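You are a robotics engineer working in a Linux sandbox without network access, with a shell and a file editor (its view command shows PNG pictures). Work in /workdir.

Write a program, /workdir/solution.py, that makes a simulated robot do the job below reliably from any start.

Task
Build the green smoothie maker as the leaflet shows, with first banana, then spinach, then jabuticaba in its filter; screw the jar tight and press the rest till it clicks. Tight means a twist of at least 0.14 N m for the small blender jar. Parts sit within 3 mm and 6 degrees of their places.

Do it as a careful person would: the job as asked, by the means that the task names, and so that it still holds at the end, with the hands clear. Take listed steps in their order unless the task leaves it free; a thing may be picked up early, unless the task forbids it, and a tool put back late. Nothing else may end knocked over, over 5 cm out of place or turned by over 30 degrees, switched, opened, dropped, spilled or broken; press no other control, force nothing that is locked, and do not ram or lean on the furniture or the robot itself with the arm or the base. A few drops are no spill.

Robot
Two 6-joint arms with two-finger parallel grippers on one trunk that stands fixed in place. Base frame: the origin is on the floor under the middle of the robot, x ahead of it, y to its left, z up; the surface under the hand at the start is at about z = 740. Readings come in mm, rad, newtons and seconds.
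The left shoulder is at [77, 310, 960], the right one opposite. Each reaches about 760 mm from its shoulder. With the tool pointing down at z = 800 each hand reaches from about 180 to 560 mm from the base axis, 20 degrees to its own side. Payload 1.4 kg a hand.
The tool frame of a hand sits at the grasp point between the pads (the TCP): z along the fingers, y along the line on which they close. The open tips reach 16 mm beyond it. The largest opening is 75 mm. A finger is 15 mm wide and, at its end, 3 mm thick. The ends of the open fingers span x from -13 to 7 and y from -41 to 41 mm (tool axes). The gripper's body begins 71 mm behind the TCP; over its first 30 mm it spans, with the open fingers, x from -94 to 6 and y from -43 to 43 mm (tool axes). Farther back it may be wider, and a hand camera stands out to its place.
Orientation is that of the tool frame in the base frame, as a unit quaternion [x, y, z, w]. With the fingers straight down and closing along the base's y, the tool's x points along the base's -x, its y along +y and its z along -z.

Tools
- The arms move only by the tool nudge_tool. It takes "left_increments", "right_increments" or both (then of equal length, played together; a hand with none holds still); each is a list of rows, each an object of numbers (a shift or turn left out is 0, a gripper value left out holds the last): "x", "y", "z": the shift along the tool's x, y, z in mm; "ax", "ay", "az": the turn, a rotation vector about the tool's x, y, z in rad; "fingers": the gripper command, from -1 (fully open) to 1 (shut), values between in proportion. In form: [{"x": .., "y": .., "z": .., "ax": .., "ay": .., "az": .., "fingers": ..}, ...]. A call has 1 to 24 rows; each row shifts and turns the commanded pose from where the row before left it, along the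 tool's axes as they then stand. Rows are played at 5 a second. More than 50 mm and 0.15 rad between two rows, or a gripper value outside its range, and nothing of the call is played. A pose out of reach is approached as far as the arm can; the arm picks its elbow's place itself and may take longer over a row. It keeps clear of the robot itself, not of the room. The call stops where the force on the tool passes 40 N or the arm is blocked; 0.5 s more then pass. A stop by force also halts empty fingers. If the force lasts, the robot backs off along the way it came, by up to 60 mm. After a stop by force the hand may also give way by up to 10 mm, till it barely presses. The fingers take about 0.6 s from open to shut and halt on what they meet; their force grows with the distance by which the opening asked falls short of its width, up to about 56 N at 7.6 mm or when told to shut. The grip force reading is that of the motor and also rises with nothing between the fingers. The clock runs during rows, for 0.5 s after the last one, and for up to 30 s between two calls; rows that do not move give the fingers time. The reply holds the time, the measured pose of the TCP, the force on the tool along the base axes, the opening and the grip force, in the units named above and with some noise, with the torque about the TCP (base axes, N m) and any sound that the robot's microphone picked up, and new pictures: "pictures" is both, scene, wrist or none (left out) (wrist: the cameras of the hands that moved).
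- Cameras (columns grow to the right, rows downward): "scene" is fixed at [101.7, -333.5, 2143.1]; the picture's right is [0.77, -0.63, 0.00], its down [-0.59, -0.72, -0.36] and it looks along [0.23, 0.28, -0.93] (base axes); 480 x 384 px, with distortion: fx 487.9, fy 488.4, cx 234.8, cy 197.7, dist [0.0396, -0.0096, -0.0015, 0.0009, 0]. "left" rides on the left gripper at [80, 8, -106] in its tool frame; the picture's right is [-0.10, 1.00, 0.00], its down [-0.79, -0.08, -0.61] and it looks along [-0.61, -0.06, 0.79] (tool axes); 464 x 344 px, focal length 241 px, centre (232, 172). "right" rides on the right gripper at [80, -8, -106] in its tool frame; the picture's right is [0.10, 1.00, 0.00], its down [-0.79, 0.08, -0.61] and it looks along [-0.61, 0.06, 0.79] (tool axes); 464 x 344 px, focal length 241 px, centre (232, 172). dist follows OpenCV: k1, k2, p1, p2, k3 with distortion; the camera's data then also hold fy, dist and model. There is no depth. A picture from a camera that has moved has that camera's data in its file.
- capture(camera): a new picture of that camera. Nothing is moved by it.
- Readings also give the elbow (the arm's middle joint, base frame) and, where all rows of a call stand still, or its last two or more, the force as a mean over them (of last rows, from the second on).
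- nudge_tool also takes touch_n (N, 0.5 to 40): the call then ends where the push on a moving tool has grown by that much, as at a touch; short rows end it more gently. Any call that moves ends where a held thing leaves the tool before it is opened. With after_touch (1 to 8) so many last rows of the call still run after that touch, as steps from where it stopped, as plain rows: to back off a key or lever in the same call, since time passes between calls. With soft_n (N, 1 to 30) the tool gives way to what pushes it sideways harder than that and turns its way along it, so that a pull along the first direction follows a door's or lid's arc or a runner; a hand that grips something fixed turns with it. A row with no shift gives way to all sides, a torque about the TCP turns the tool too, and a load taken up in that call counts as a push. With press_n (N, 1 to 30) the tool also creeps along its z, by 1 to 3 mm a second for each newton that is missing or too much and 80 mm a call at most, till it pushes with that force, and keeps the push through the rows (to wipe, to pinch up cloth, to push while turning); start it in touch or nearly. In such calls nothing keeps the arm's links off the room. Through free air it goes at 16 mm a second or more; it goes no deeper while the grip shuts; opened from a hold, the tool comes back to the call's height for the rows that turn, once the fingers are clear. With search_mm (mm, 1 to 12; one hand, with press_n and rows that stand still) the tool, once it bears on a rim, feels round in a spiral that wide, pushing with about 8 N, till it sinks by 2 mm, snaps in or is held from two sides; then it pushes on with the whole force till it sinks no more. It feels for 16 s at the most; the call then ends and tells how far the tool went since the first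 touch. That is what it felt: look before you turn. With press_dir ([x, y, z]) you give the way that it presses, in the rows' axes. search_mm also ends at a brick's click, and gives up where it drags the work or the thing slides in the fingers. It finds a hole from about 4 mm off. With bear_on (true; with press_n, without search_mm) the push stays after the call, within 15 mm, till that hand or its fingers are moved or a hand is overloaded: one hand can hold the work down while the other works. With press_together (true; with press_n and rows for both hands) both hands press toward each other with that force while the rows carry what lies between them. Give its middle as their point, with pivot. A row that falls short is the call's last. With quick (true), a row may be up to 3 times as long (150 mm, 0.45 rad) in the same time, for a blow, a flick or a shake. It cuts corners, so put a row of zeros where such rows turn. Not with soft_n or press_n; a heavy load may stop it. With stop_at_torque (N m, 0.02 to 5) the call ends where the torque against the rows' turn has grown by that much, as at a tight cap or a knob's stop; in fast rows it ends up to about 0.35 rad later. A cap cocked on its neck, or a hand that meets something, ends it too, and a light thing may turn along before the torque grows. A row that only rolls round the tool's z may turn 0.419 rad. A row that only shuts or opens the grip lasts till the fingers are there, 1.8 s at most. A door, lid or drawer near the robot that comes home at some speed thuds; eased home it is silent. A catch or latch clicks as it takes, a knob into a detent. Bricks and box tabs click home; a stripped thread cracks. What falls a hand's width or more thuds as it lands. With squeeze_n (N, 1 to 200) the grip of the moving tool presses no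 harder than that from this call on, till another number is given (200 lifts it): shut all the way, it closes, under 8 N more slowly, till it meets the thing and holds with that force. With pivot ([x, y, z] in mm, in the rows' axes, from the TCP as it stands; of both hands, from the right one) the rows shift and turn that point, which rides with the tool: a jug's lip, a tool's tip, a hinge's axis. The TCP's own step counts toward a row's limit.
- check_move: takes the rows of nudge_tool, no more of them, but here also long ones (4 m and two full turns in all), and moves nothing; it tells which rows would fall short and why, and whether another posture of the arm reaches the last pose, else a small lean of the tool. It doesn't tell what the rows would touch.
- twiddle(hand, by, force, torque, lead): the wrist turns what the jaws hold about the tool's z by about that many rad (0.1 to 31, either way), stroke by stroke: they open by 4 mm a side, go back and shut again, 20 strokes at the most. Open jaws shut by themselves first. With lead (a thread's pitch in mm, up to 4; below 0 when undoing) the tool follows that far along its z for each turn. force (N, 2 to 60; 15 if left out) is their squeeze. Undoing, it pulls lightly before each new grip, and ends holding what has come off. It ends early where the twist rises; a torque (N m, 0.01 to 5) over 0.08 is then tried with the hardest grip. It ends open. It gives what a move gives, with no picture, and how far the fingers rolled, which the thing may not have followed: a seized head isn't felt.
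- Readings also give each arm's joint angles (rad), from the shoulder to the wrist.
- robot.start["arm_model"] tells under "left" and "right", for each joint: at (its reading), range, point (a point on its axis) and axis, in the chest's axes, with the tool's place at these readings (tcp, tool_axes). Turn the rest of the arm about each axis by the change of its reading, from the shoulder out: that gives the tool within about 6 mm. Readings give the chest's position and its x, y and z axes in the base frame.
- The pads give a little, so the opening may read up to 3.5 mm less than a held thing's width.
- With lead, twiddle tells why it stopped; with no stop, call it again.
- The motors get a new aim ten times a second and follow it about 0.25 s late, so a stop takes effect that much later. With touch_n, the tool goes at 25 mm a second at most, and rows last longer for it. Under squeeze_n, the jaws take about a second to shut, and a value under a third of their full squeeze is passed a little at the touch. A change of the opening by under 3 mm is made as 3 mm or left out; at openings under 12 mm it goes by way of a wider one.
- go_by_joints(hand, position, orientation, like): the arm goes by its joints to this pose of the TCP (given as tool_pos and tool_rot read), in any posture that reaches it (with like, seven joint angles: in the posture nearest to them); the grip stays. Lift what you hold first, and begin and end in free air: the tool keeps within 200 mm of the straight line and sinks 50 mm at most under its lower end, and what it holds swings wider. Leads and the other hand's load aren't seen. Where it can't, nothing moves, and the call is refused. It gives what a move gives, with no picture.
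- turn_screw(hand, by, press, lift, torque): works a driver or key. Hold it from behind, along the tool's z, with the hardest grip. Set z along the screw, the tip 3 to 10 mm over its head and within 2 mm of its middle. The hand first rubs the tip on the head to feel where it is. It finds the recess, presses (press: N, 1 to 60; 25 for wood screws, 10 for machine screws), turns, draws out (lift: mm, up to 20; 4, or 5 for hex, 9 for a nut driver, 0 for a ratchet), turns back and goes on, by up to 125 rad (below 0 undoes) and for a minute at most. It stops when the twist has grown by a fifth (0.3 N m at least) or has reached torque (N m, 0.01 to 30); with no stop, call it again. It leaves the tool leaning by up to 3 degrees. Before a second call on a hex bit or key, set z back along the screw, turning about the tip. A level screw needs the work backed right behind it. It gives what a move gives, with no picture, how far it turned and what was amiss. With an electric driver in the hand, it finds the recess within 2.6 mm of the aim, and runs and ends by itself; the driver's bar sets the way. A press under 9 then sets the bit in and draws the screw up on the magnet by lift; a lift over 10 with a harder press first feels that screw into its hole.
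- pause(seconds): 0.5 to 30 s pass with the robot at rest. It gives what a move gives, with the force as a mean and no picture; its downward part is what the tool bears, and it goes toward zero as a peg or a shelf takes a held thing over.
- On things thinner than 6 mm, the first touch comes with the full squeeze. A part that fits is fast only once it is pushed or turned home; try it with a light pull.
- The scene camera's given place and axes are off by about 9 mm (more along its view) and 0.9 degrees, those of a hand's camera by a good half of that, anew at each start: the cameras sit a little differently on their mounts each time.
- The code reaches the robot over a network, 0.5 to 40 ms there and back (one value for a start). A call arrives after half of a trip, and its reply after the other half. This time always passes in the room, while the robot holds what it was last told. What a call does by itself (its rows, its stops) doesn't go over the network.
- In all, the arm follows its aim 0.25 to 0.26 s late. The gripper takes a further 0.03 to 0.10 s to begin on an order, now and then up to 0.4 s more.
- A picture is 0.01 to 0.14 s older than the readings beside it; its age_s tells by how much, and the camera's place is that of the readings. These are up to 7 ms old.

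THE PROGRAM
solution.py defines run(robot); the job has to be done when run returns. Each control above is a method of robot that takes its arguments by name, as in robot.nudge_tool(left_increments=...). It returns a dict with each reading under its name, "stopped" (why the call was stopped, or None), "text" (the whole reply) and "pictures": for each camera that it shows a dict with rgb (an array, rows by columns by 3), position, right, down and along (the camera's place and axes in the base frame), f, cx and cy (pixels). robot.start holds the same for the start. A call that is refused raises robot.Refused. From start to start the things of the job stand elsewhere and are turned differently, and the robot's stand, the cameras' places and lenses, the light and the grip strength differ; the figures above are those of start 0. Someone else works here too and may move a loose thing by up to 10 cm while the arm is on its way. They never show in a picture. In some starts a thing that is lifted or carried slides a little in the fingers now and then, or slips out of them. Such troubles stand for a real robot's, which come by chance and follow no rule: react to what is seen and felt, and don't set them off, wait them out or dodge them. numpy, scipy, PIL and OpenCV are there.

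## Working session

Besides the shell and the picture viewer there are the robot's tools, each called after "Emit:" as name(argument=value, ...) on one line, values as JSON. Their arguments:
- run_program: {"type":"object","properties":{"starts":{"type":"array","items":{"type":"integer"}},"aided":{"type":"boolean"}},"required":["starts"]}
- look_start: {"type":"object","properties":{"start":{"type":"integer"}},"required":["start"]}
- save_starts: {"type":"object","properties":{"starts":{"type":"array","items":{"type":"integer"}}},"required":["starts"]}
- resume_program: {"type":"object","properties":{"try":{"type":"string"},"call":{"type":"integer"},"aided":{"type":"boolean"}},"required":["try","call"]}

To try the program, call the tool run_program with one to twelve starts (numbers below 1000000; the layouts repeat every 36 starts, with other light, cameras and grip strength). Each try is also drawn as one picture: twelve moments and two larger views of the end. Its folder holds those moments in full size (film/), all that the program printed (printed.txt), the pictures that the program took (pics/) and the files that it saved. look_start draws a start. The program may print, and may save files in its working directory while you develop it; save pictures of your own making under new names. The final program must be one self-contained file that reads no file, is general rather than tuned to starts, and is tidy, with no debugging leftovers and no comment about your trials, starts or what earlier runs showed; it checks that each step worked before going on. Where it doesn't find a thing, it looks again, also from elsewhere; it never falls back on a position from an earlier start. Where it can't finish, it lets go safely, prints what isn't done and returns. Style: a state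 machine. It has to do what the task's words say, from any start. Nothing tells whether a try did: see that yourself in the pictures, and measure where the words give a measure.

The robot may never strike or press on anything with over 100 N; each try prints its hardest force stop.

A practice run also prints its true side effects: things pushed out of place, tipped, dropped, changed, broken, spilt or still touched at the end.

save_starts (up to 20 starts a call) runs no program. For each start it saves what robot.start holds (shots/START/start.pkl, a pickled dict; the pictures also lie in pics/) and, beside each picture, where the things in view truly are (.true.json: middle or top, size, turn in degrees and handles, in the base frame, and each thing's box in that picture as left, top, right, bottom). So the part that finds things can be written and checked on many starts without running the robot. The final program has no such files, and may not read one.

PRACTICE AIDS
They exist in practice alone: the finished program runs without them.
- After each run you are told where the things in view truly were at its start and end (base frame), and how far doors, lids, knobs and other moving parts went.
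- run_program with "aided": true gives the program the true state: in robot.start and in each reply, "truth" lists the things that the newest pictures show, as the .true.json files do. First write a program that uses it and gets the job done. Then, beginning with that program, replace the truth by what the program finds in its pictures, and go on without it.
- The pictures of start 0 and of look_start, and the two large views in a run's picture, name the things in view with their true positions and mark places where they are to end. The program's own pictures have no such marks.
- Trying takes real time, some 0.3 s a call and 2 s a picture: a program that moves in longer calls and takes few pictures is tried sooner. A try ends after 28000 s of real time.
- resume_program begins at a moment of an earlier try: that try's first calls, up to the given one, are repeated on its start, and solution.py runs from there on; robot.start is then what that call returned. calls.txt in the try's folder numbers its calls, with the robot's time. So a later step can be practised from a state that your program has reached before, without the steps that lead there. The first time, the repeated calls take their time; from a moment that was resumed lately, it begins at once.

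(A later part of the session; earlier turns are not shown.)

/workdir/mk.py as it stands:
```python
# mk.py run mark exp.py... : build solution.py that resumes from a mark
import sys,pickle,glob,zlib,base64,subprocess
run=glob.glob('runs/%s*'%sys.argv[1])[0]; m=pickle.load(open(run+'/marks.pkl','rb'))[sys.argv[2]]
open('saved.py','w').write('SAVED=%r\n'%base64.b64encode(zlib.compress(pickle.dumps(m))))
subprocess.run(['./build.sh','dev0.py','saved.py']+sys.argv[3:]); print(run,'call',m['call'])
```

```bash
cd /workdir && wc -l src/*.py dev0.py x3.py mk.py mock.py && cat src/a_geometry.py src/b_shapes.py
```

```text
  131 src/a_geometry.py
   84 src/b_shapes.py
  159 src/c_vision.py
  255 src/d_belief.py
  204 src/e_arm.py
  191 dev0.py
   18 x3.py
    5 mk.py
   32 mock.py
 1079 total
"""Builds the smoothie maker of the leaflet, part by part, on its motor base.

All parts are round, so they are found and followed by fitting their known rims to the edges in
the hand cameras' pictures. The same fit tells how far each arm truly lies from its readings.
Lengths are in mm, in the base frame unless a name says otherwise.
"""
from dataclasses import dataclass
from itertools import product

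import cv2
import numpy as np
from scipy.linalg import block_diag
from scipy.spatial.transform import Rotation

UP = np.array([0.0, 0.0, 1.0])
SIDES = ("left", "right")
TABLE_Z = 740.0
BOARD_Z = 748.0
RIB_Z = 755.0
DECK_Z = 832.0


# ---------------------------------------------------------------- geometry

def unit(v):
    return v / np.maximum(np.linalg.norm(v, axis=-1, keepdims=True), 1e-9)


def turn(rotvec):
    return cv2.Rodrigues(np.asarray(rotvec, float))[0]


def rotvec_of(rotation):
    return Rotation.from_matrix(rotation).as_rotvec()


def pose_of(rotation=np.eye(3), position=(0, 0, 0)):
    pose = np.eye(4)
    pose[:3, :3], pose[:3, 3] = rotation, position
    return pose


def inverse(pose):
    return pose_of(pose[:3, :3].T, -pose[:3, :3].T @ pose[:3, 3])


def carry(pose, points):
    return np.asarray(points, float) @ pose[:3, :3].T + pose[:3, 3]


def shifted(pose, shift):
    return pose_of(pose[:3, :3], pose[:3, 3] + shift)


def turned_about(point, rotvec):
    """The motion that turns everything by rotvec about the point."""
    rotation = turn(rotvec)
    return pose_of(rotation, point - rotation @ point)


def displaced(pose, change):
    """The pose shifted by the first three numbers and turned in place by the last three."""
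    return pose_of(turn(change[3:]) @ pose[:3, :3], pose[:3, 3] + change[:3])


def change_between(start, end):
    return np.r_[end[:3, 3] - start[:3, 3], rotvec_of(end[:3, :3] @ start[:3, :3].T)]


def twist_at(point, axes=np.eye(3)):
    """Maps a shift and a turn at the point, in these axes, to a twist about the origin."""
    return np.block([[axes, np.cross(point, axes.T).T], [np.zeros((3, 3)), axes]])


def heading(yaw):
    return np.array([np.cos(yaw), np.sin(yaw), 0.0])


def bearing(vector):
    return np.arctan2(vector[1], vector[0])


def wrapped(angle):
    return (angle + np.pi) % (2 * np.pi) - np.pi


def tilt_of(pose):
    """Degrees between a part's axis and the vertical."""
    return np.degrees(np.arccos(np.clip(pose[2, 2], -1, 1)))


def leaning(yaw, pitch):
    """Tool axes with the fingers swung from straight down by pitch (degrees) toward yaw (rad)."""
    return turn(yaw * UP) @ turn([0, -np.radians(pitch), 0]) @ np.diag([-1.0, 1.0, -1.0])


class Chain:
    """The kinematics of one arm."""
    JOINTS = [0, 1, 3, 4, 5, 6]
    LEVER = 200.0
    STRAIGHTEST = 0.55      # rad; an elbow that is bent less makes the arm swing

    def __init__(self, model, chest):
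        self.home = np.array(model["at"])[self.JOINTS]
        self.limits = np.array(model["range"])[self.JOINTS]
        self.limits[2, 0] = self.STRAIGHTEST
        self.points = np.array(model["point"])[self.JOINTS] + chest
        self.axes = unit(np.array(model["axis"])[self.JOINTS])
        axes = Rotation.from_matrix(np.array(model["tool_axes"]).T).as_matrix()
        self.tool = pose_of(axes, np.array(model["tcp"]) + chest)

    def forward(self, angles):
        """The tool's pose, and a point on each joint's axis and its direction."""
        pose, points, axes = np.eye(4), [], []
        for point, axis, change in zip(self.points, self.axes, angles - self.home):
            points.append(carry(pose, point))
            axes.append(pose[:3, :3] @ axis)
            pose = pose @ turned_about(point, axis * change)
        return pose @ self.tool, np.array(points), np.array(axes)

    def solve(self, goal, angles, offset):
        """The joint angles nearest to the goal, and by how much they miss it."""
        for _ in range(60):
            pose, points, axes = self.forward(angles)
            miss = change_between(pose, goal) * np.repeat([1, self.LEVER], 3)
            if np.linalg.norm(miss) < 0.02:
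                break
            slopes = np.hstack([np.cross(axes, pose[:3, 3] - points), self.LEVER * axes])
            step = np.linalg.solve(slopes @ slopes.T + 10 * np.eye(6), slopes @ miss)
            angles = np.clip(angles + step * min(1, 0.3 / np.abs(step).max()), *self.limits.T + offset)
        return angles, np.linalg.norm(miss)


# ---------------------------------------------------------------- the parts

class Shape:
    """A round part. Its profile runs anticlockwise through corners (radius, height above the foot)."""

    def __init__(self, colour, rests_at, profile, housing=(), bulk=()):
        self.colour, self.rests_at, self.profile = colour, rests_at, np.array(profile, float)
        self.radius, self.height = self.profile.max(0)
        self.bulk = bulk or [(self.radius, self.height)]
        sides = np.roll(self.profile, -1, 0) - self.profile
        normals = unit(sides[:, ::-1] * (1, -1))
        rims, walls = [], []
        for i, (corner, side, before, after) in enumerate(zip(self.profile, sides, np.roll(normals, 1, 0), normals)):
            if corner[0] > 0 and before[0] * after[1] > before[1] * after[0]:
                angles = np.linspace(0, 2 * np.pi, int(max(48, 1.7 * corner[0])), endpoint=False)
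                rims += [(*corner, *before, *after, angle, i) for angle in angles]
            if after[0] > 0.1:
                count = int(np.clip(np.linalg.norm(side) / 2.5, 1, 30))
                walls += [(*(corner + side * (k + 0.5) / count), *after, i + 100) for k in range(count)]
        rims, self.walls = np.array(rims), np.array(walls)
        self.rims, self.before, self.after = (spun(rims[:, k:k + 2], rims[:, 6]) for k in (0, 2, 4))
        self.rim_labels = rims[:, 7]
        core = np.abs(self.profile - 0.3 * (normals + np.roll(normals, 1, 0)) * (self.profile[:, :1] > 0))
        self.own = np.c_[core, np.roll(core, -1, 0)]
        self.skin = np.vstack([self.own[:0 if colour == "glass" else None]] + [(*a, *b) for a, b in zip(housing, housing[1:])])

    def edges(self, eye):
        """Points on the edges as seen from eye, the way across each edge, and whether that way leads outward."""
        faces = sum((((eye - self.rims) * normals).sum(1) > 0).astype(int) for normals in (self.before, self.after))
        kept = (faces == 1) | (faces == 2) & ((self.before * self.after).sum(1) < 0.5)
        rims = self.rims[kept]
        across = unit(np.cross(np.cross(UP, rims), eye - rims))
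        across *= np.sign((across * (self.before + self.after)[kept]).sum(1) + 1e-9)[:, None]
        radius, z, out, up = self.walls.T[:4]
        graze = (radius - up * (eye[2] - z) / out) / np.hypot(*eye[:2])
        walls, graze = np.tile(self.walls[abs(graze) < 1], (2, 1)), np.arccos(graze[abs(graze) < 1])
        angles = bearing(eye) + np.r_[graze, -graze]
        self.labels = np.r_[self.rim_labels[kept], walls[:, 4]].astype(int)
        return (np.vstack([rims, spun(walls[:, :2], angles)]), np.vstack([across, spun(walls[:, 2:4], angles)]),
                np.r_[faces[kept] == 1, np.ones(len(walls), bool)])


def spun(flat, angles):
    return np.c_[flat[:, 0] * np.cos(angles), flat[:, 0] * np.sin(angles), flat[:, 1]]


def ball(radius):
    angles = np.linspace(0, np.pi, 13)
    return np.round(radius * np.c_[np.sin(angles), 1 - np.cos(angles)], 3)


def hidden_by(faces, pose, points):
    """Which points, in a camera's frame, lie behind these cone faces of a part that stands at pose."""
    starts, eye = carry(inverse(pose), points), inverse(pose)[:3, 3]
    rays = eye - starts
    r0, z0, r1, z1 = faces.T[:, :, None]
    rise = z1 - z0 + 1e-3
    radius, growth = r0 + (r1 - r0) * (starts[:, 2] - z0) / rise, (r1 - r0) * rays[:, 2] / rise
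    a = (rays[:, :2] ** 2).sum(1) - growth ** 2
    b = (rays[:, :2] * starts[:, :2]).sum(1) - radius * growth
    room = b ** 2 - a * ((starts[:, :2] ** 2).sum(1) - radius ** 2)
    cuts = (np.sqrt(np.abs(room)) * np.array([-1, 1])[:, None, None] - b) / (a + 1e-9)
    along = (starts[:, 2] + cuts * rays[:, 2] - z0) / rise
    return ((room > 0) & (cuts > 0) & (cuts < 1) & (along >= 0) & (along <= 1)).any((0, 1))


SHAPES = {
    "base": Shape("black", DECK_Z, [(50.4, 0.4), (54.6, 0), (54.5, 14), (53.2, 14), (50.4, 11)],
                  housing=[(66, -92), (66, -22), (57, -2), (0, -2)], bulk=[(55, 14), (82, -5)]),
    "clutch": Shape("orange", BOARD_Z, [(0, 0), (13, 0), (13, 11), (12.2, 17), (0, 17)]),
    "pad": Shape("blue", RIB_Z, [(18.6, 0), (49.9, 0), (49.9, 6), (18.6, 6)]),
    "collar": Shape("black", BOARD_Z, [(16.7, 0), (47.4, 0), (49.3, 2), (49.3, 42), (42.7, 42), (40.7, 40), (40.7, 16), (16.7, 16)]),
    "impeller": Shape("metal", BOARD_Z, [(0, 0), (39.7, 0), (39.7, 4), (7, 4), (7, 22), (0, 22)]),
    "gasket": Shape("red", RIB_Z, [(31.6, 0), (39, 0), (40.1, 1.2), (40.1, 4), (31.6, 4)]),
    "jar": Shape("glass", BOARD_Z, [(0, 0), (35.5, 0), (39, 3.5), (38.5, 25), (50, 150), (0, 150)], bulk=[(51, 150), (90, 132)]),
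    "filter": Shape("white", BOARD_Z, [(16.4, 0), (30.4, 0), (30.4, 17), (19.1, 17), (19.1, 125), (20.6, 125), (20.6, 139), (16.4, 139)]),
    "banana": Shape("yellow", BOARD_Z, [(0, 0), (12, 0), (13.9, 2), (13.9, 38), (12, 40), (0, 40)]),
    "spinach": Shape("green", BOARD_Z + 2, ball(14.3)),
    "jabuticaba": Shape("purple", BOARD_Z + 2, ball(13.1)),
    "lid": Shape("black", BOARD_Z, [(17, 0), (44, 0), (48, 4), (48, 8), (52.7, 8), (52.7, 13), (24, 13), (24, 27), (18.5, 27), (17, 25.5)]),
    "cap": Shape("white", BOARD_Z, [(0, 0), (16.5, 0), (16.5, 13), (20.2, 13), (20.2, 27.7), (0, 27.7)]),
}
```

```bash
cd /workdir && cat src/c_vision.py src/d_belief.py
```

```text
# ---------------------------------------------------------------- pictures

# One finger's outline as its camera sees it: tool x, distance from the gripping face, tool z.
FINGER = np.array([(-47.1, 1.4, -38), (-31.7, 0.8, -18), (-14.5, -0.2, 2), (-2.8, -0.3, 14.5), (6.9, 0, 15.2),
                   (7.5, 2.3, 15), (7.9, 4.7, 0), (7.9, 6.9, -12), (8.3, 10.5, -22), (8.4, 18, -40)])
FINGER_ROOT = np.array([(8, 28, -66), (8, -2, -66), (-70, -2, -66)])
PALM = np.array([(8, -70, -57), (8, 70, -57), (8, 70, -100), (8, -70, -100)])
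BODY = np.array(list(product((8, -80), (-45, 45), (-66, -170))))

# Weights on log(red / green), log(blue / green) and log(brightness): a clear border of the colour is a step of 1.
HUES = {"black": (0, 0, -2.5), "blue": (-2, 2, 0), "red": (2.5, 0, 0), "orange": (2, -2, 0), "yellow": (-5, -7, 0),
        "green": (-3, -2, -0.5), "purple": (2.5, 2.5, -0.5), "white": (-7, 7, 0), "glass": (-9, 9, 0)}


def sample(image, spots):
    spots = spots.astype(np.float32)
    return cv2.remap(image, spots[..., 0], spots[..., 1], cv2.INTER_LINEAR, borderMode=cv2.BORDER_REPLICATE)


def blurred(image, width):
    return cv2.GaussianBlur(image, (0, 0), width)


def gradient(image):
    return [cv2.Sobel(image, cv2.CV_32F, 1 - k, k) / 8 for k in (0, 1)]


def peak_offsets(steps, strength, score):
    """Per row, where the strength peaks at the best-scored step, between the steps."""
    rows, best = np.arange(len(score)), score[:, 1:-1].argmax(1) + 1
    before, at, after = (strength[rows, best + k] for k in (-1, 0, 1))
    between = np.clip(0.5 * (before - after) / np.minimum(before - 2 * at + after, -1e-6), -0.5, 0.5)
    return steps[best] + between * (steps[1] - steps[0]), best


class Picture:
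    """A hand camera's picture, prepared for finding edges. Points are given in the camera's frame."""

    def __init__(self, data):
        self.focal, self.centre = data["f"], np.array([data["cx"], data["cy"]])
        axes = Rotation.from_matrix(np.array([data["right"], data["down"], data["along"]]).T).as_matrix()
        self.given_pose = pose_of(axes, data["position"])
        self.rgb = blurred(data["rgb"].astype(np.float32), 0.6)
        self.rgb *= 120 / np.percentile(self.rgb[:200].mean(2), 70)
        logs = np.log(blurred(self.rgb, 0.7) + 8)
        self.logs = np.dstack([logs[..., 0] - logs[..., 1], logs[..., 2] - logs[..., 1], logs.max(2)])
        self.covered = np.zeros(self.rgb.shape[:2], bool)
        self.fields = {}

    def project(self, points):
        return points[..., :2] / np.maximum(points[..., 2:], 1) * self.focal + self.centre

    def normals(self, points, across):
        """The ways across the edges, in the picture."""
        rays = unit(points)
        return unit((across - rays * (across * rays).sum(1, keepdims=True))[:, :2])

    def slopes(self, points, normals, about=0):
        """How each point's picture moves along its normal with a shift, and with a turn about a point."""
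        push = np.c_[normals, -(normals * points[:, :2]).sum(1) / points[:, 2]] * self.focal / points[:, 2:]
        return np.c_[push, np.cross(points - about, push)]

    def shows(self, spots):
        """Which spots lie in the picture and beside the gripper."""
        height, width = self.covered.shape
        column, row = np.clip(spots[..., 0], 0, width - 1), np.clip(spots[..., 1], 0, height - 1)
        inside = (column > 2) & (column < width - 3) & (row > 2) & (row < height - 3)
        return inside & ~self.covered[row.astype(int), column.astype(int)]

    def cover_gripper(self, pose, opening, body):
        """Leaves out what a gripper at this pose before the camera hides."""
        mask = np.zeros(self.covered.shape, np.uint8)
        pieces = [body]
        for sign in (1, -1):
            for piece in (FINGER[1:8], np.vstack([FINGER[[0, 1, 7, 8, 9]], FINGER_ROOT])):
                pieces.append((piece + (0, opening / 2, 0)) * (1, sign, 1))
        for piece in pieces:
            corners = carry(pose, piece)
            if corners[:, 2].min() > 15:
                cv2.fillConvexPoly(mask, cv2.convexHull(self.project(corners).round().astype(np.int32)), 1)
        self.covered |= cv2.dilate(mask, np.ones((7, 7), np.uint8)) > 0

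    def hue(self, colour):
        return self.logs @ np.float32(HUES[colour])

    def field(self, colour):
        """Per pixel, the way out of the colour; without a colour, the way across any edge, at twice its angle."""
        if colour not in self.fields:
            if colour:
                field = -3.2 * np.dstack(gradient(blurred(self.hue(colour), 0.7)))
            else:
                right, down = gradient(np.sqrt(self.rgb + 4))
                field = np.dstack([(right ** 2 - down ** 2).sum(2), 2 * (right * down).sum(2)]) / 0.15
            field = field / np.sqrt(0.25 + (field ** 2).sum(2, keepdims=True))
            self.fields[colour] = blurred(field * ~self.covered[..., None], 0.9)
        return self.fields[colour]

    def match(self, spots, normals, outward, colour):
        """How well edges with these normals lie at each set of spots, from 0 to about 1."""
        doubled = np.c_[normals[:, 0] ** 2 - normals[:, 1] ** 2, 2 * normals[:, 0] * normals[:, 1]]
        shown = self.shows(spots)
        total = 0.5 * ((sample(self.field(None), spots) * doubled).sum(2) * shown).sum(1)
        if outward.any():
            along = (sample(self.field(colour), spots[:, outward]) * normals[outward]).sum(2)
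            total += (along * shown[:, outward]).sum(1)
        weights = 0.5 + outward
        return total / (0.7 * shown @ weights + 0.3 * weights.sum())

    def nearest_edges(self, spots, normals, outward, colour, reach):
        """How far along its normal from each spot an edge lies, and how clear that edge is (0 to 1)."""
        steps = np.arange(-reach - 0.5, reach + 0.6, 0.5)
        beside = np.c_[-normals[:, 1], normals[:, 0]][:, None]

        def step_in(image, span):
            return sum(sign * sample(image, spots[:, None] + k * beside + normals[:, None] * (steps[:, None] - sign * span))
                       for k in (-1, 0, 1) for sign in (1, -1)) / 3

        strength = np.linalg.norm(step_in(self.rgb, 0.6), axis=-1) / 12
        level = sample(self.rgb, spots[:, None] + normals[:, None] * steps[:, None]).mean(2)
        clear = np.clip((strength * np.sqrt(120 / (level + 10)) - 0.25) / 0.6, 0, 1)
        score = np.tanh(strength / 1.5)
        if outward.any():
            fall = step_in(self.hue(colour), 2.5 if colour == "glass" else 1.5)[outward]
            if colour == "glass":
                strength[outward], clear[outward], score[outward] = fall, 1, 1
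            clear[outward] *= np.clip((fall - 0.15) / 0.35, 0, 1)
            score[outward] *= np.tanh(np.maximum(fall, 0))
        clear *= (strength >= np.roll(strength, 1, 1)) & (strength > np.roll(strength, -1, 1))
        offsets, best = peak_offsets(steps, strength, score * (clear > 0) * np.exp(-0.5 * (steps / (0.7 * reach)) ** 2))
        return offsets, clear[np.arange(len(best)), best]


def fit_mount(pictures, mount, opening):
    """Where the camera truly sits on the tool, from the open fingers' outlines. Also the share that fits."""
    share = (np.arange(7)[:, None, None] + 0.5) / 7
    along = np.tile(np.diff(FINGER, axis=0), (7, 1))
    points = (FINGER[:-1] + share * np.diff(FINGER, axis=0)).reshape(-1, 3) + (0, opening / 2, 0)
    points = carry(inverse(mount), np.vstack([points, points * (1, -1, 1)]))
    along = np.vstack([along, -along * (1, -1, 1)]) @ mount[:3, :3]
    lens, light = pictures[0], np.mean([np.sqrt(p.rgb.mean(2) + 4) for p in pictures], 0)
    normals = lens.normals(points, np.cross(along, points))
    shifts = np.array(list(product(np.arange(-15, 15.1, 1.5), repeat=3)))
    spots = lens.project(points + shifts[:, None])
    steps = sample(light, spots + 2 * normals) - sample(light, spots - 2 * normals)
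    error = np.r_[shifts[np.minimum(steps, 2.5).sum(1).argmax()], 0, 0, 0]
    prior = np.diag(1 / np.r_[[4.0] * 3, [0.008] * 3] ** 2)
    for reach in (4, 3, 3, 2, 2, 1.5):
        moved = carry(pose_of(turn(error[3:]), error[:3]), points)
        normals, steps = lens.normals(moved, np.cross(along, moved)), np.arange(-reach - 0.5, reach + 0.6, 0.5)
        line = lens.project(moved)[:, None] + normals[:, None] * steps[:, None]
        strength = sample(light, line + 0.5 * normals[:, None]) - sample(light, line - 0.5 * normals[:, None])
        offsets, _ = peak_offsets(steps, strength, strength)
        weights = (strength.max(1) > 0.25) / (1 + (4 * offsets / reach) ** 2)
        slopes = lens.slopes(moved, normals)
        weighted = slopes.T * weights / 0.5
        error += np.linalg.solve(weighted @ slopes + prior, weighted @ offsets - prior @ error)
    return mount @ inverse(pose_of(turn(error[3:]), error[:3])), weights.mean()


# ---------------------------------------------------------------- where things are

LIMB_ERRORS = 24
ERRORS = LIMB_ERRORS * len(SIDES) + 6 * len(SHAPES)
SIZE_ERROR = 0.15
EDGE_ERROR = 0.0015     # rad


def spread(flat, up=None, tilt=0.0):
    """Standard deviations of a pose: sideways, upward, and of its tilt in degrees."""
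    return np.r_[flat, flat, flat if up is None else up, np.radians([tilt, tilt, tilt])]


class Part:
    """A part, placed in the frame of what carries it: the room (None), the base or a hand."""

    def __init__(self, name, slot):
        self.name, self.shape, self.slot = name, SHAPES[name], slot
        self.carrier, self.local = None, None
        self.size_error = 1.0 if self.shape.colour == "glass" else SIZE_ERROR

    @property
    def found(self):
        return self.local is not None

    @property
    def frame(self):
        return self.carrier.pose if self.carrier else np.eye(4)

    @property
    def pose(self):
        return self.frame @ self.local

    @property
    def foot(self):
        return self.pose[:3, 3]

    def motion(self):
        """The twist that each of the estimate's errors gives this part."""
        motion = self.carrier.motion() if self.carrier else np.zeros((6, ERRORS))
        motion[:, self.slot] = twist_at(self.foot, self.frame[:3, :3])
        return motion

    def correct(self, change):
        if self.found:
            self.local = displaced(self.local, change)


class Limb:
    """An arm's readings and their errors: each joint's offset, slope and play, and the tool's seat on the wrist."""
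    OFFSET = np.radians(3.0)
    TIP_ERROR = 4.0
    SLOPE = np.array([0.03, 0.01, 0.01, 0.01, 0.01, 0.01])
    PLAY = np.radians([0.05, 0.04, 0.04, 0.08, 0.06, 0.06])
    BACKLASH = np.array([0.0019, 0, 0, 0, 0, 0])

    def __init__(self, side, start, slot):
        self.side, self.slot = side, slot
        self.chain = Chain(start["arm_model"][side], np.array(start["chest position"]))
        self.offset, self.slope, self.play, self.seat = np.zeros((4, 6))
        self.angles = self.chain.home
        self.read(start)
        self.given_mount = inverse(self.reading) @ Picture(start["pictures"][side]).given_pose
        self.mount = self.given_mount

    def read(self, reply):
        self.reading = pose_of(Rotation.from_quat(reply[self.side + "_tool_rot"]).as_matrix(),
                               reply[self.side + "_tool_pos"])
        self.motors = np.array(reply[self.side + "_joint angles"])[Chain.JOINTS]
        self.angles = np.clip(self.angles, self.motors - self.BACKLASH, self.motors + self.BACKLASH)
        self.opening = reply[self.side + "_grip_width"]
        self.force = np.array(reply[self.side + "_ft_force"])

    def error(self, angles):
        return self.offset + self.play + self.slope * (angles - self.chain.home)

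    @property
    def pose(self):
        truly, read = (self.chain.forward(a)[0] for a in (self.angles + self.error(self.angles), self.motors))
        return truly @ inverse(read) @ self.reading @ displaced(np.eye(4), self.seat)

    @property
    def camera(self):
        return self.pose @ self.mount

    def motion(self):
        pose, points, axes = self.chain.forward(self.angles + self.error(self.angles))
        joints = np.c_[np.cross(points, axes), axes].T
        motion = np.zeros((6, ERRORS))
        motion[:, self.slot] = np.c_[joints, joints * (self.angles - self.chain.home), joints,
                                     twist_at(pose[:3, 3], pose[:3, :3])]
        return motion

    def correct(self, change):
        self.offset, self.slope, self.play, self.seat = change.reshape(4, 6) + [self.offset, self.slope, self.play, self.seat]

    def first_doubt(self):
        """The joints' offsets are large, but together they leave the tool's position about right."""
        shift = np.linalg.solve(twist_at(self.pose[:3, 3]), self.motion()[:, self.slot])[:3, :6] / self.TIP_ERROR
        return block_diag(np.linalg.inv(np.eye(6) / self.OFFSET ** 2 + shift.T @ shift),
                          np.diag(np.r_[self.SLOPE, self.PLAY, spread(1.2, tilt=0.3)] ** 2))


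@dataclass
class Sighting:
    """A part fitted to a picture: the change to its pose before the camera, and how good the fit is."""
    change: np.ndarray
    information: np.ndarray
    share: float
    shown: float


class Belief:
    """The parts' poses and the arms' errors, with their joint uncertainty (a Kalman filter)."""

    def __init__(self, limbs):
        self.limbs = limbs
        first = LIMB_ERRORS * len(limbs)
        self.parts = {name: Part(name, slice(first + 6 * i, first + 6 * i + 6)) for i, name in enumerate(SHAPES)}
        self.doubt = block_diag(*(limb.first_doubt() for limb in limbs), np.zeros((ERRORS - first, ERRORS - first)))

    def put(self, part, pose, deviations, carrier=None):
        """Starts the part's estimate anew, at a pose in its carrier's frame."""
        part.carrier, part.local = carrier, pose
        self.doubt[part.slot], self.doubt[:, part.slot] = 0, 0
        self.loosen(part, deviations)

    def loosen(self, part, deviations):
        """Allows for the part having moved; the deviations are in its own axes."""
        axes = np.kron(np.eye(2), part.local[:3, :3])
        self.doubt[part.slot, part.slot] += axes @ np.diag(np.square(deviations)) @ axes.T

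    def note_move(self, limb, turned):
        """A joint's play is taken up anew whenever it turns."""
        kept = np.exp(-np.abs(turned) / 0.01)
        offset, play = (np.arange(6) + limb.slot.start + k for k in (0, 12))
        limb.play = limb.play * kept
        self.doubt[play] *= kept[:, None]
        self.doubt[:, play] *= kept
        self.doubt[play, play] += (1 - kept ** 2) * limb.PLAY ** 2
        self.doubt[offset, offset] += (0.003 * turned) ** 2

    def before(self, limb, part):
        """The part's pose before the camera, how it depends on the errors, and the doubt about it."""
        camera = limb.camera
        pose = inverse(camera) @ part.pose
        slopes = np.linalg.solve(twist_at(part.foot, camera[:3, :3]), part.motion() - limb.motion())
        lever = pose[:3, 2] * part.shape.height / 2
        middle, noise = pose[:3, 3] + lever, np.diag(spread(0.2, tilt=0.5) ** 2)
        size_error = np.hypot(part.size_error, EDGE_ERROR * np.linalg.norm(middle))
        noise[:3, :3] += np.outer(middle, middle) * (size_error / part.shape.radius) ** 2
        doubt = slopes @ self.doubt @ slopes.T + twist_at(lever) @ noise @ twist_at(lever).T
        return pose, slopes, doubt

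    def edges(self, part, pose, others):
        """The part's edges that nothing hides, with the part at this pose before the camera."""
        points, across, outward = part.shape.edges(inverse(pose)[:3, 3])
        points, across = carry(pose, points), across @ pose[:3, :3].T
        free = points[:, 2] > 40
        for shape, place in others + [(part.shape, pose)]:
            free &= ~hidden_by(shape.skin, place, points)
            if shape.colour == part.shape.colour:
                outward &= ~hidden_by(shape.own, place, 2 * (points + 1.5 * across))
        self.labels = part.shape.labels[free]
        return points[free], across[free], outward[free] & (part.shape.colour in HUES)

    def neighbours(self, limb, part, pose):
        """The shapes and poses, before the camera, of the parts that lie about the same way."""
        to_camera, middle = inverse(limb.camera), carry(pose, part.shape.height / 2 * UP)
        near = []
        for other in self.parts.values():
            if other.found and other is not part:
                place = to_camera @ other.pose
                if np.linalg.norm(np.cross(carry(place, other.shape.height / 2 * UP), unit(middle))) < 170:
                    near.append((other.shape, place))
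        return near

    def rough_fit(self, picture, part, pose, doubt, others):
        """The change, among those that the doubt allows, that lays the most edges on the picture's."""
        points, across, outward = (a[::2] for a in self.edges(part, pose, others))
        if len(points) < 8:
            return np.zeros(6), 0.0
        normals = picture.normals(points, across)
        root = np.linalg.cholesky(doubt)
        moves = picture.slopes(points, normals, pose[:3, 3]) @ root
        sizes, ways = np.linalg.eigh(moves.T @ moves / len(points))
        counts, pitch = np.full(6, ERRORS), 1.3
        while np.prod(2.0 * counts + 1) > 30000:
            counts, pitch = (3.2 * np.sqrt(np.abs(sizes)) / pitch + 0.3).astype(int), pitch * 1.1
        grid = np.stack(np.meshgrid(*[np.arange(-n, n + 1) * 3.2 / (n + 0.5) for n in counts]), -1).reshape(-1, 6)
        grid = grid[(grid ** 2).sum(1) < 3.6 ** 2]
        changes = (grid @ (root @ ways).T).astype(np.float32)
        levers = np.cross(np.eye(3)[:, None], points - pose[:3, 3]).astype(np.float32)
        moved = points.astype(np.float32) + changes[:, None, :3] + np.tensordot(changes[:, 3:], levers, 1)
        scores = picture.match(picture.project(moved), normals, outward, part.shape.colour)
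        best = (scores - 0.004 * (grid ** 2).sum(1)).argmax()
        return changes[best].astype(float), scores[best]

    def fit(self, limb, picture, part):
        """Fits the part to the picture, near where it is believed to be."""
        pose, _, doubt = self.before(limb, part)
        others, prior = self.neighbours(limb, part, pose), np.linalg.inv(doubt)
        change, score = self.rough_fit(picture, part, pose, doubt, others)
        share = shown = 0.0
        information = np.zeros((6, 6))
        for reach in (4, 3, 3, 2, 2, 1.5) if score > 0.1 else ():
            place = displaced(pose, change)
            points, across, outward = self.edges(part, place, others)
            seen = picture.shows(picture.project(points))
            if seen.sum() < 12:
                return Sighting(change, information, 0.0, 0.0)
            points, across, outward = points[seen], across[seen], outward[seen]
            normals = picture.normals(points, across)
            offsets, clear = picture.nearest_edges(picture.project(points), normals, outward, part.shape.colour, reach)
            worth = np.where(outward, 1, 0.4)
            weights = worth * clear / (1 + (offsets / (0.25 * reach + 0.3)) ** 2) ** 2
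            slopes = picture.slopes(points, normals, place[:3, 3])
            information = 2 * slopes.T * weights @ slopes
            change = change + np.linalg.solve(information + prior, 2 * slopes.T * weights @ offsets - prior @ change)
            share, shown = weights.sum() / worth.sum(), seen.mean()
        return Sighting(change, information, share, shown)

    def accept(self, limb, part, sighting):
        """Corrects all estimates by a sighting."""
        pose, slopes, doubt = self.before(limb, part)
        gain = self.doubt @ slopes.T @ np.linalg.inv(doubt)
        goal, miss = displaced(pose, slopes @ gain @ sighting.change), sighting.change
        for _ in range(3):
            for thing in [*self.limbs, *self.parts.values()]:
                thing.correct(gain[thing.slot] @ miss)
            miss = change_between(inverse(limb.camera) @ part.pose, goal)
        self.doubt -= gain @ (doubt - np.linalg.inv(np.linalg.inv(doubt) + sighting.information)) @ gain.T
        self.doubt = (self.doubt + self.doubt.T) / 2

    def shown_share(self, limb, picture, part):
        """How much of the part's outline the picture should show."""
        pose = inverse(limb.camera) @ part.pose
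        if pose[2, 3] < 0 or np.linalg.norm(pose[:3, 3]) > 600:
            return 0.0
        points = self.edges(part, pose, self.neighbours(limb, part, pose))[0]
        return picture.shows(picture.project(points)).sum() / len(self.edges(part, pose, [])[0].tolist() or [0])

    def search(self, limb, picture, part, places):
        """Seeks the part anew around each of these places, and leaves it at the one that fits best."""
        best = Sighting(np.zeros(6), np.zeros((6, 6)), 0.0, 0.0), places[0]
        for place in places:
            self.put(part, pose_of(position=place), spread(22, 0.5, 0.3))
            if self.shown_share(limb, picture, part) > 0.15:
                sighting = self.fit(limb, picture, part)
                if sighting.shown > 0.5 and sighting.share > best[0].share:
                    best = sighting, place
        self.put(part, pose_of(position=best[1]), spread(22, 0.5, 0.3))
        return best[0]
```

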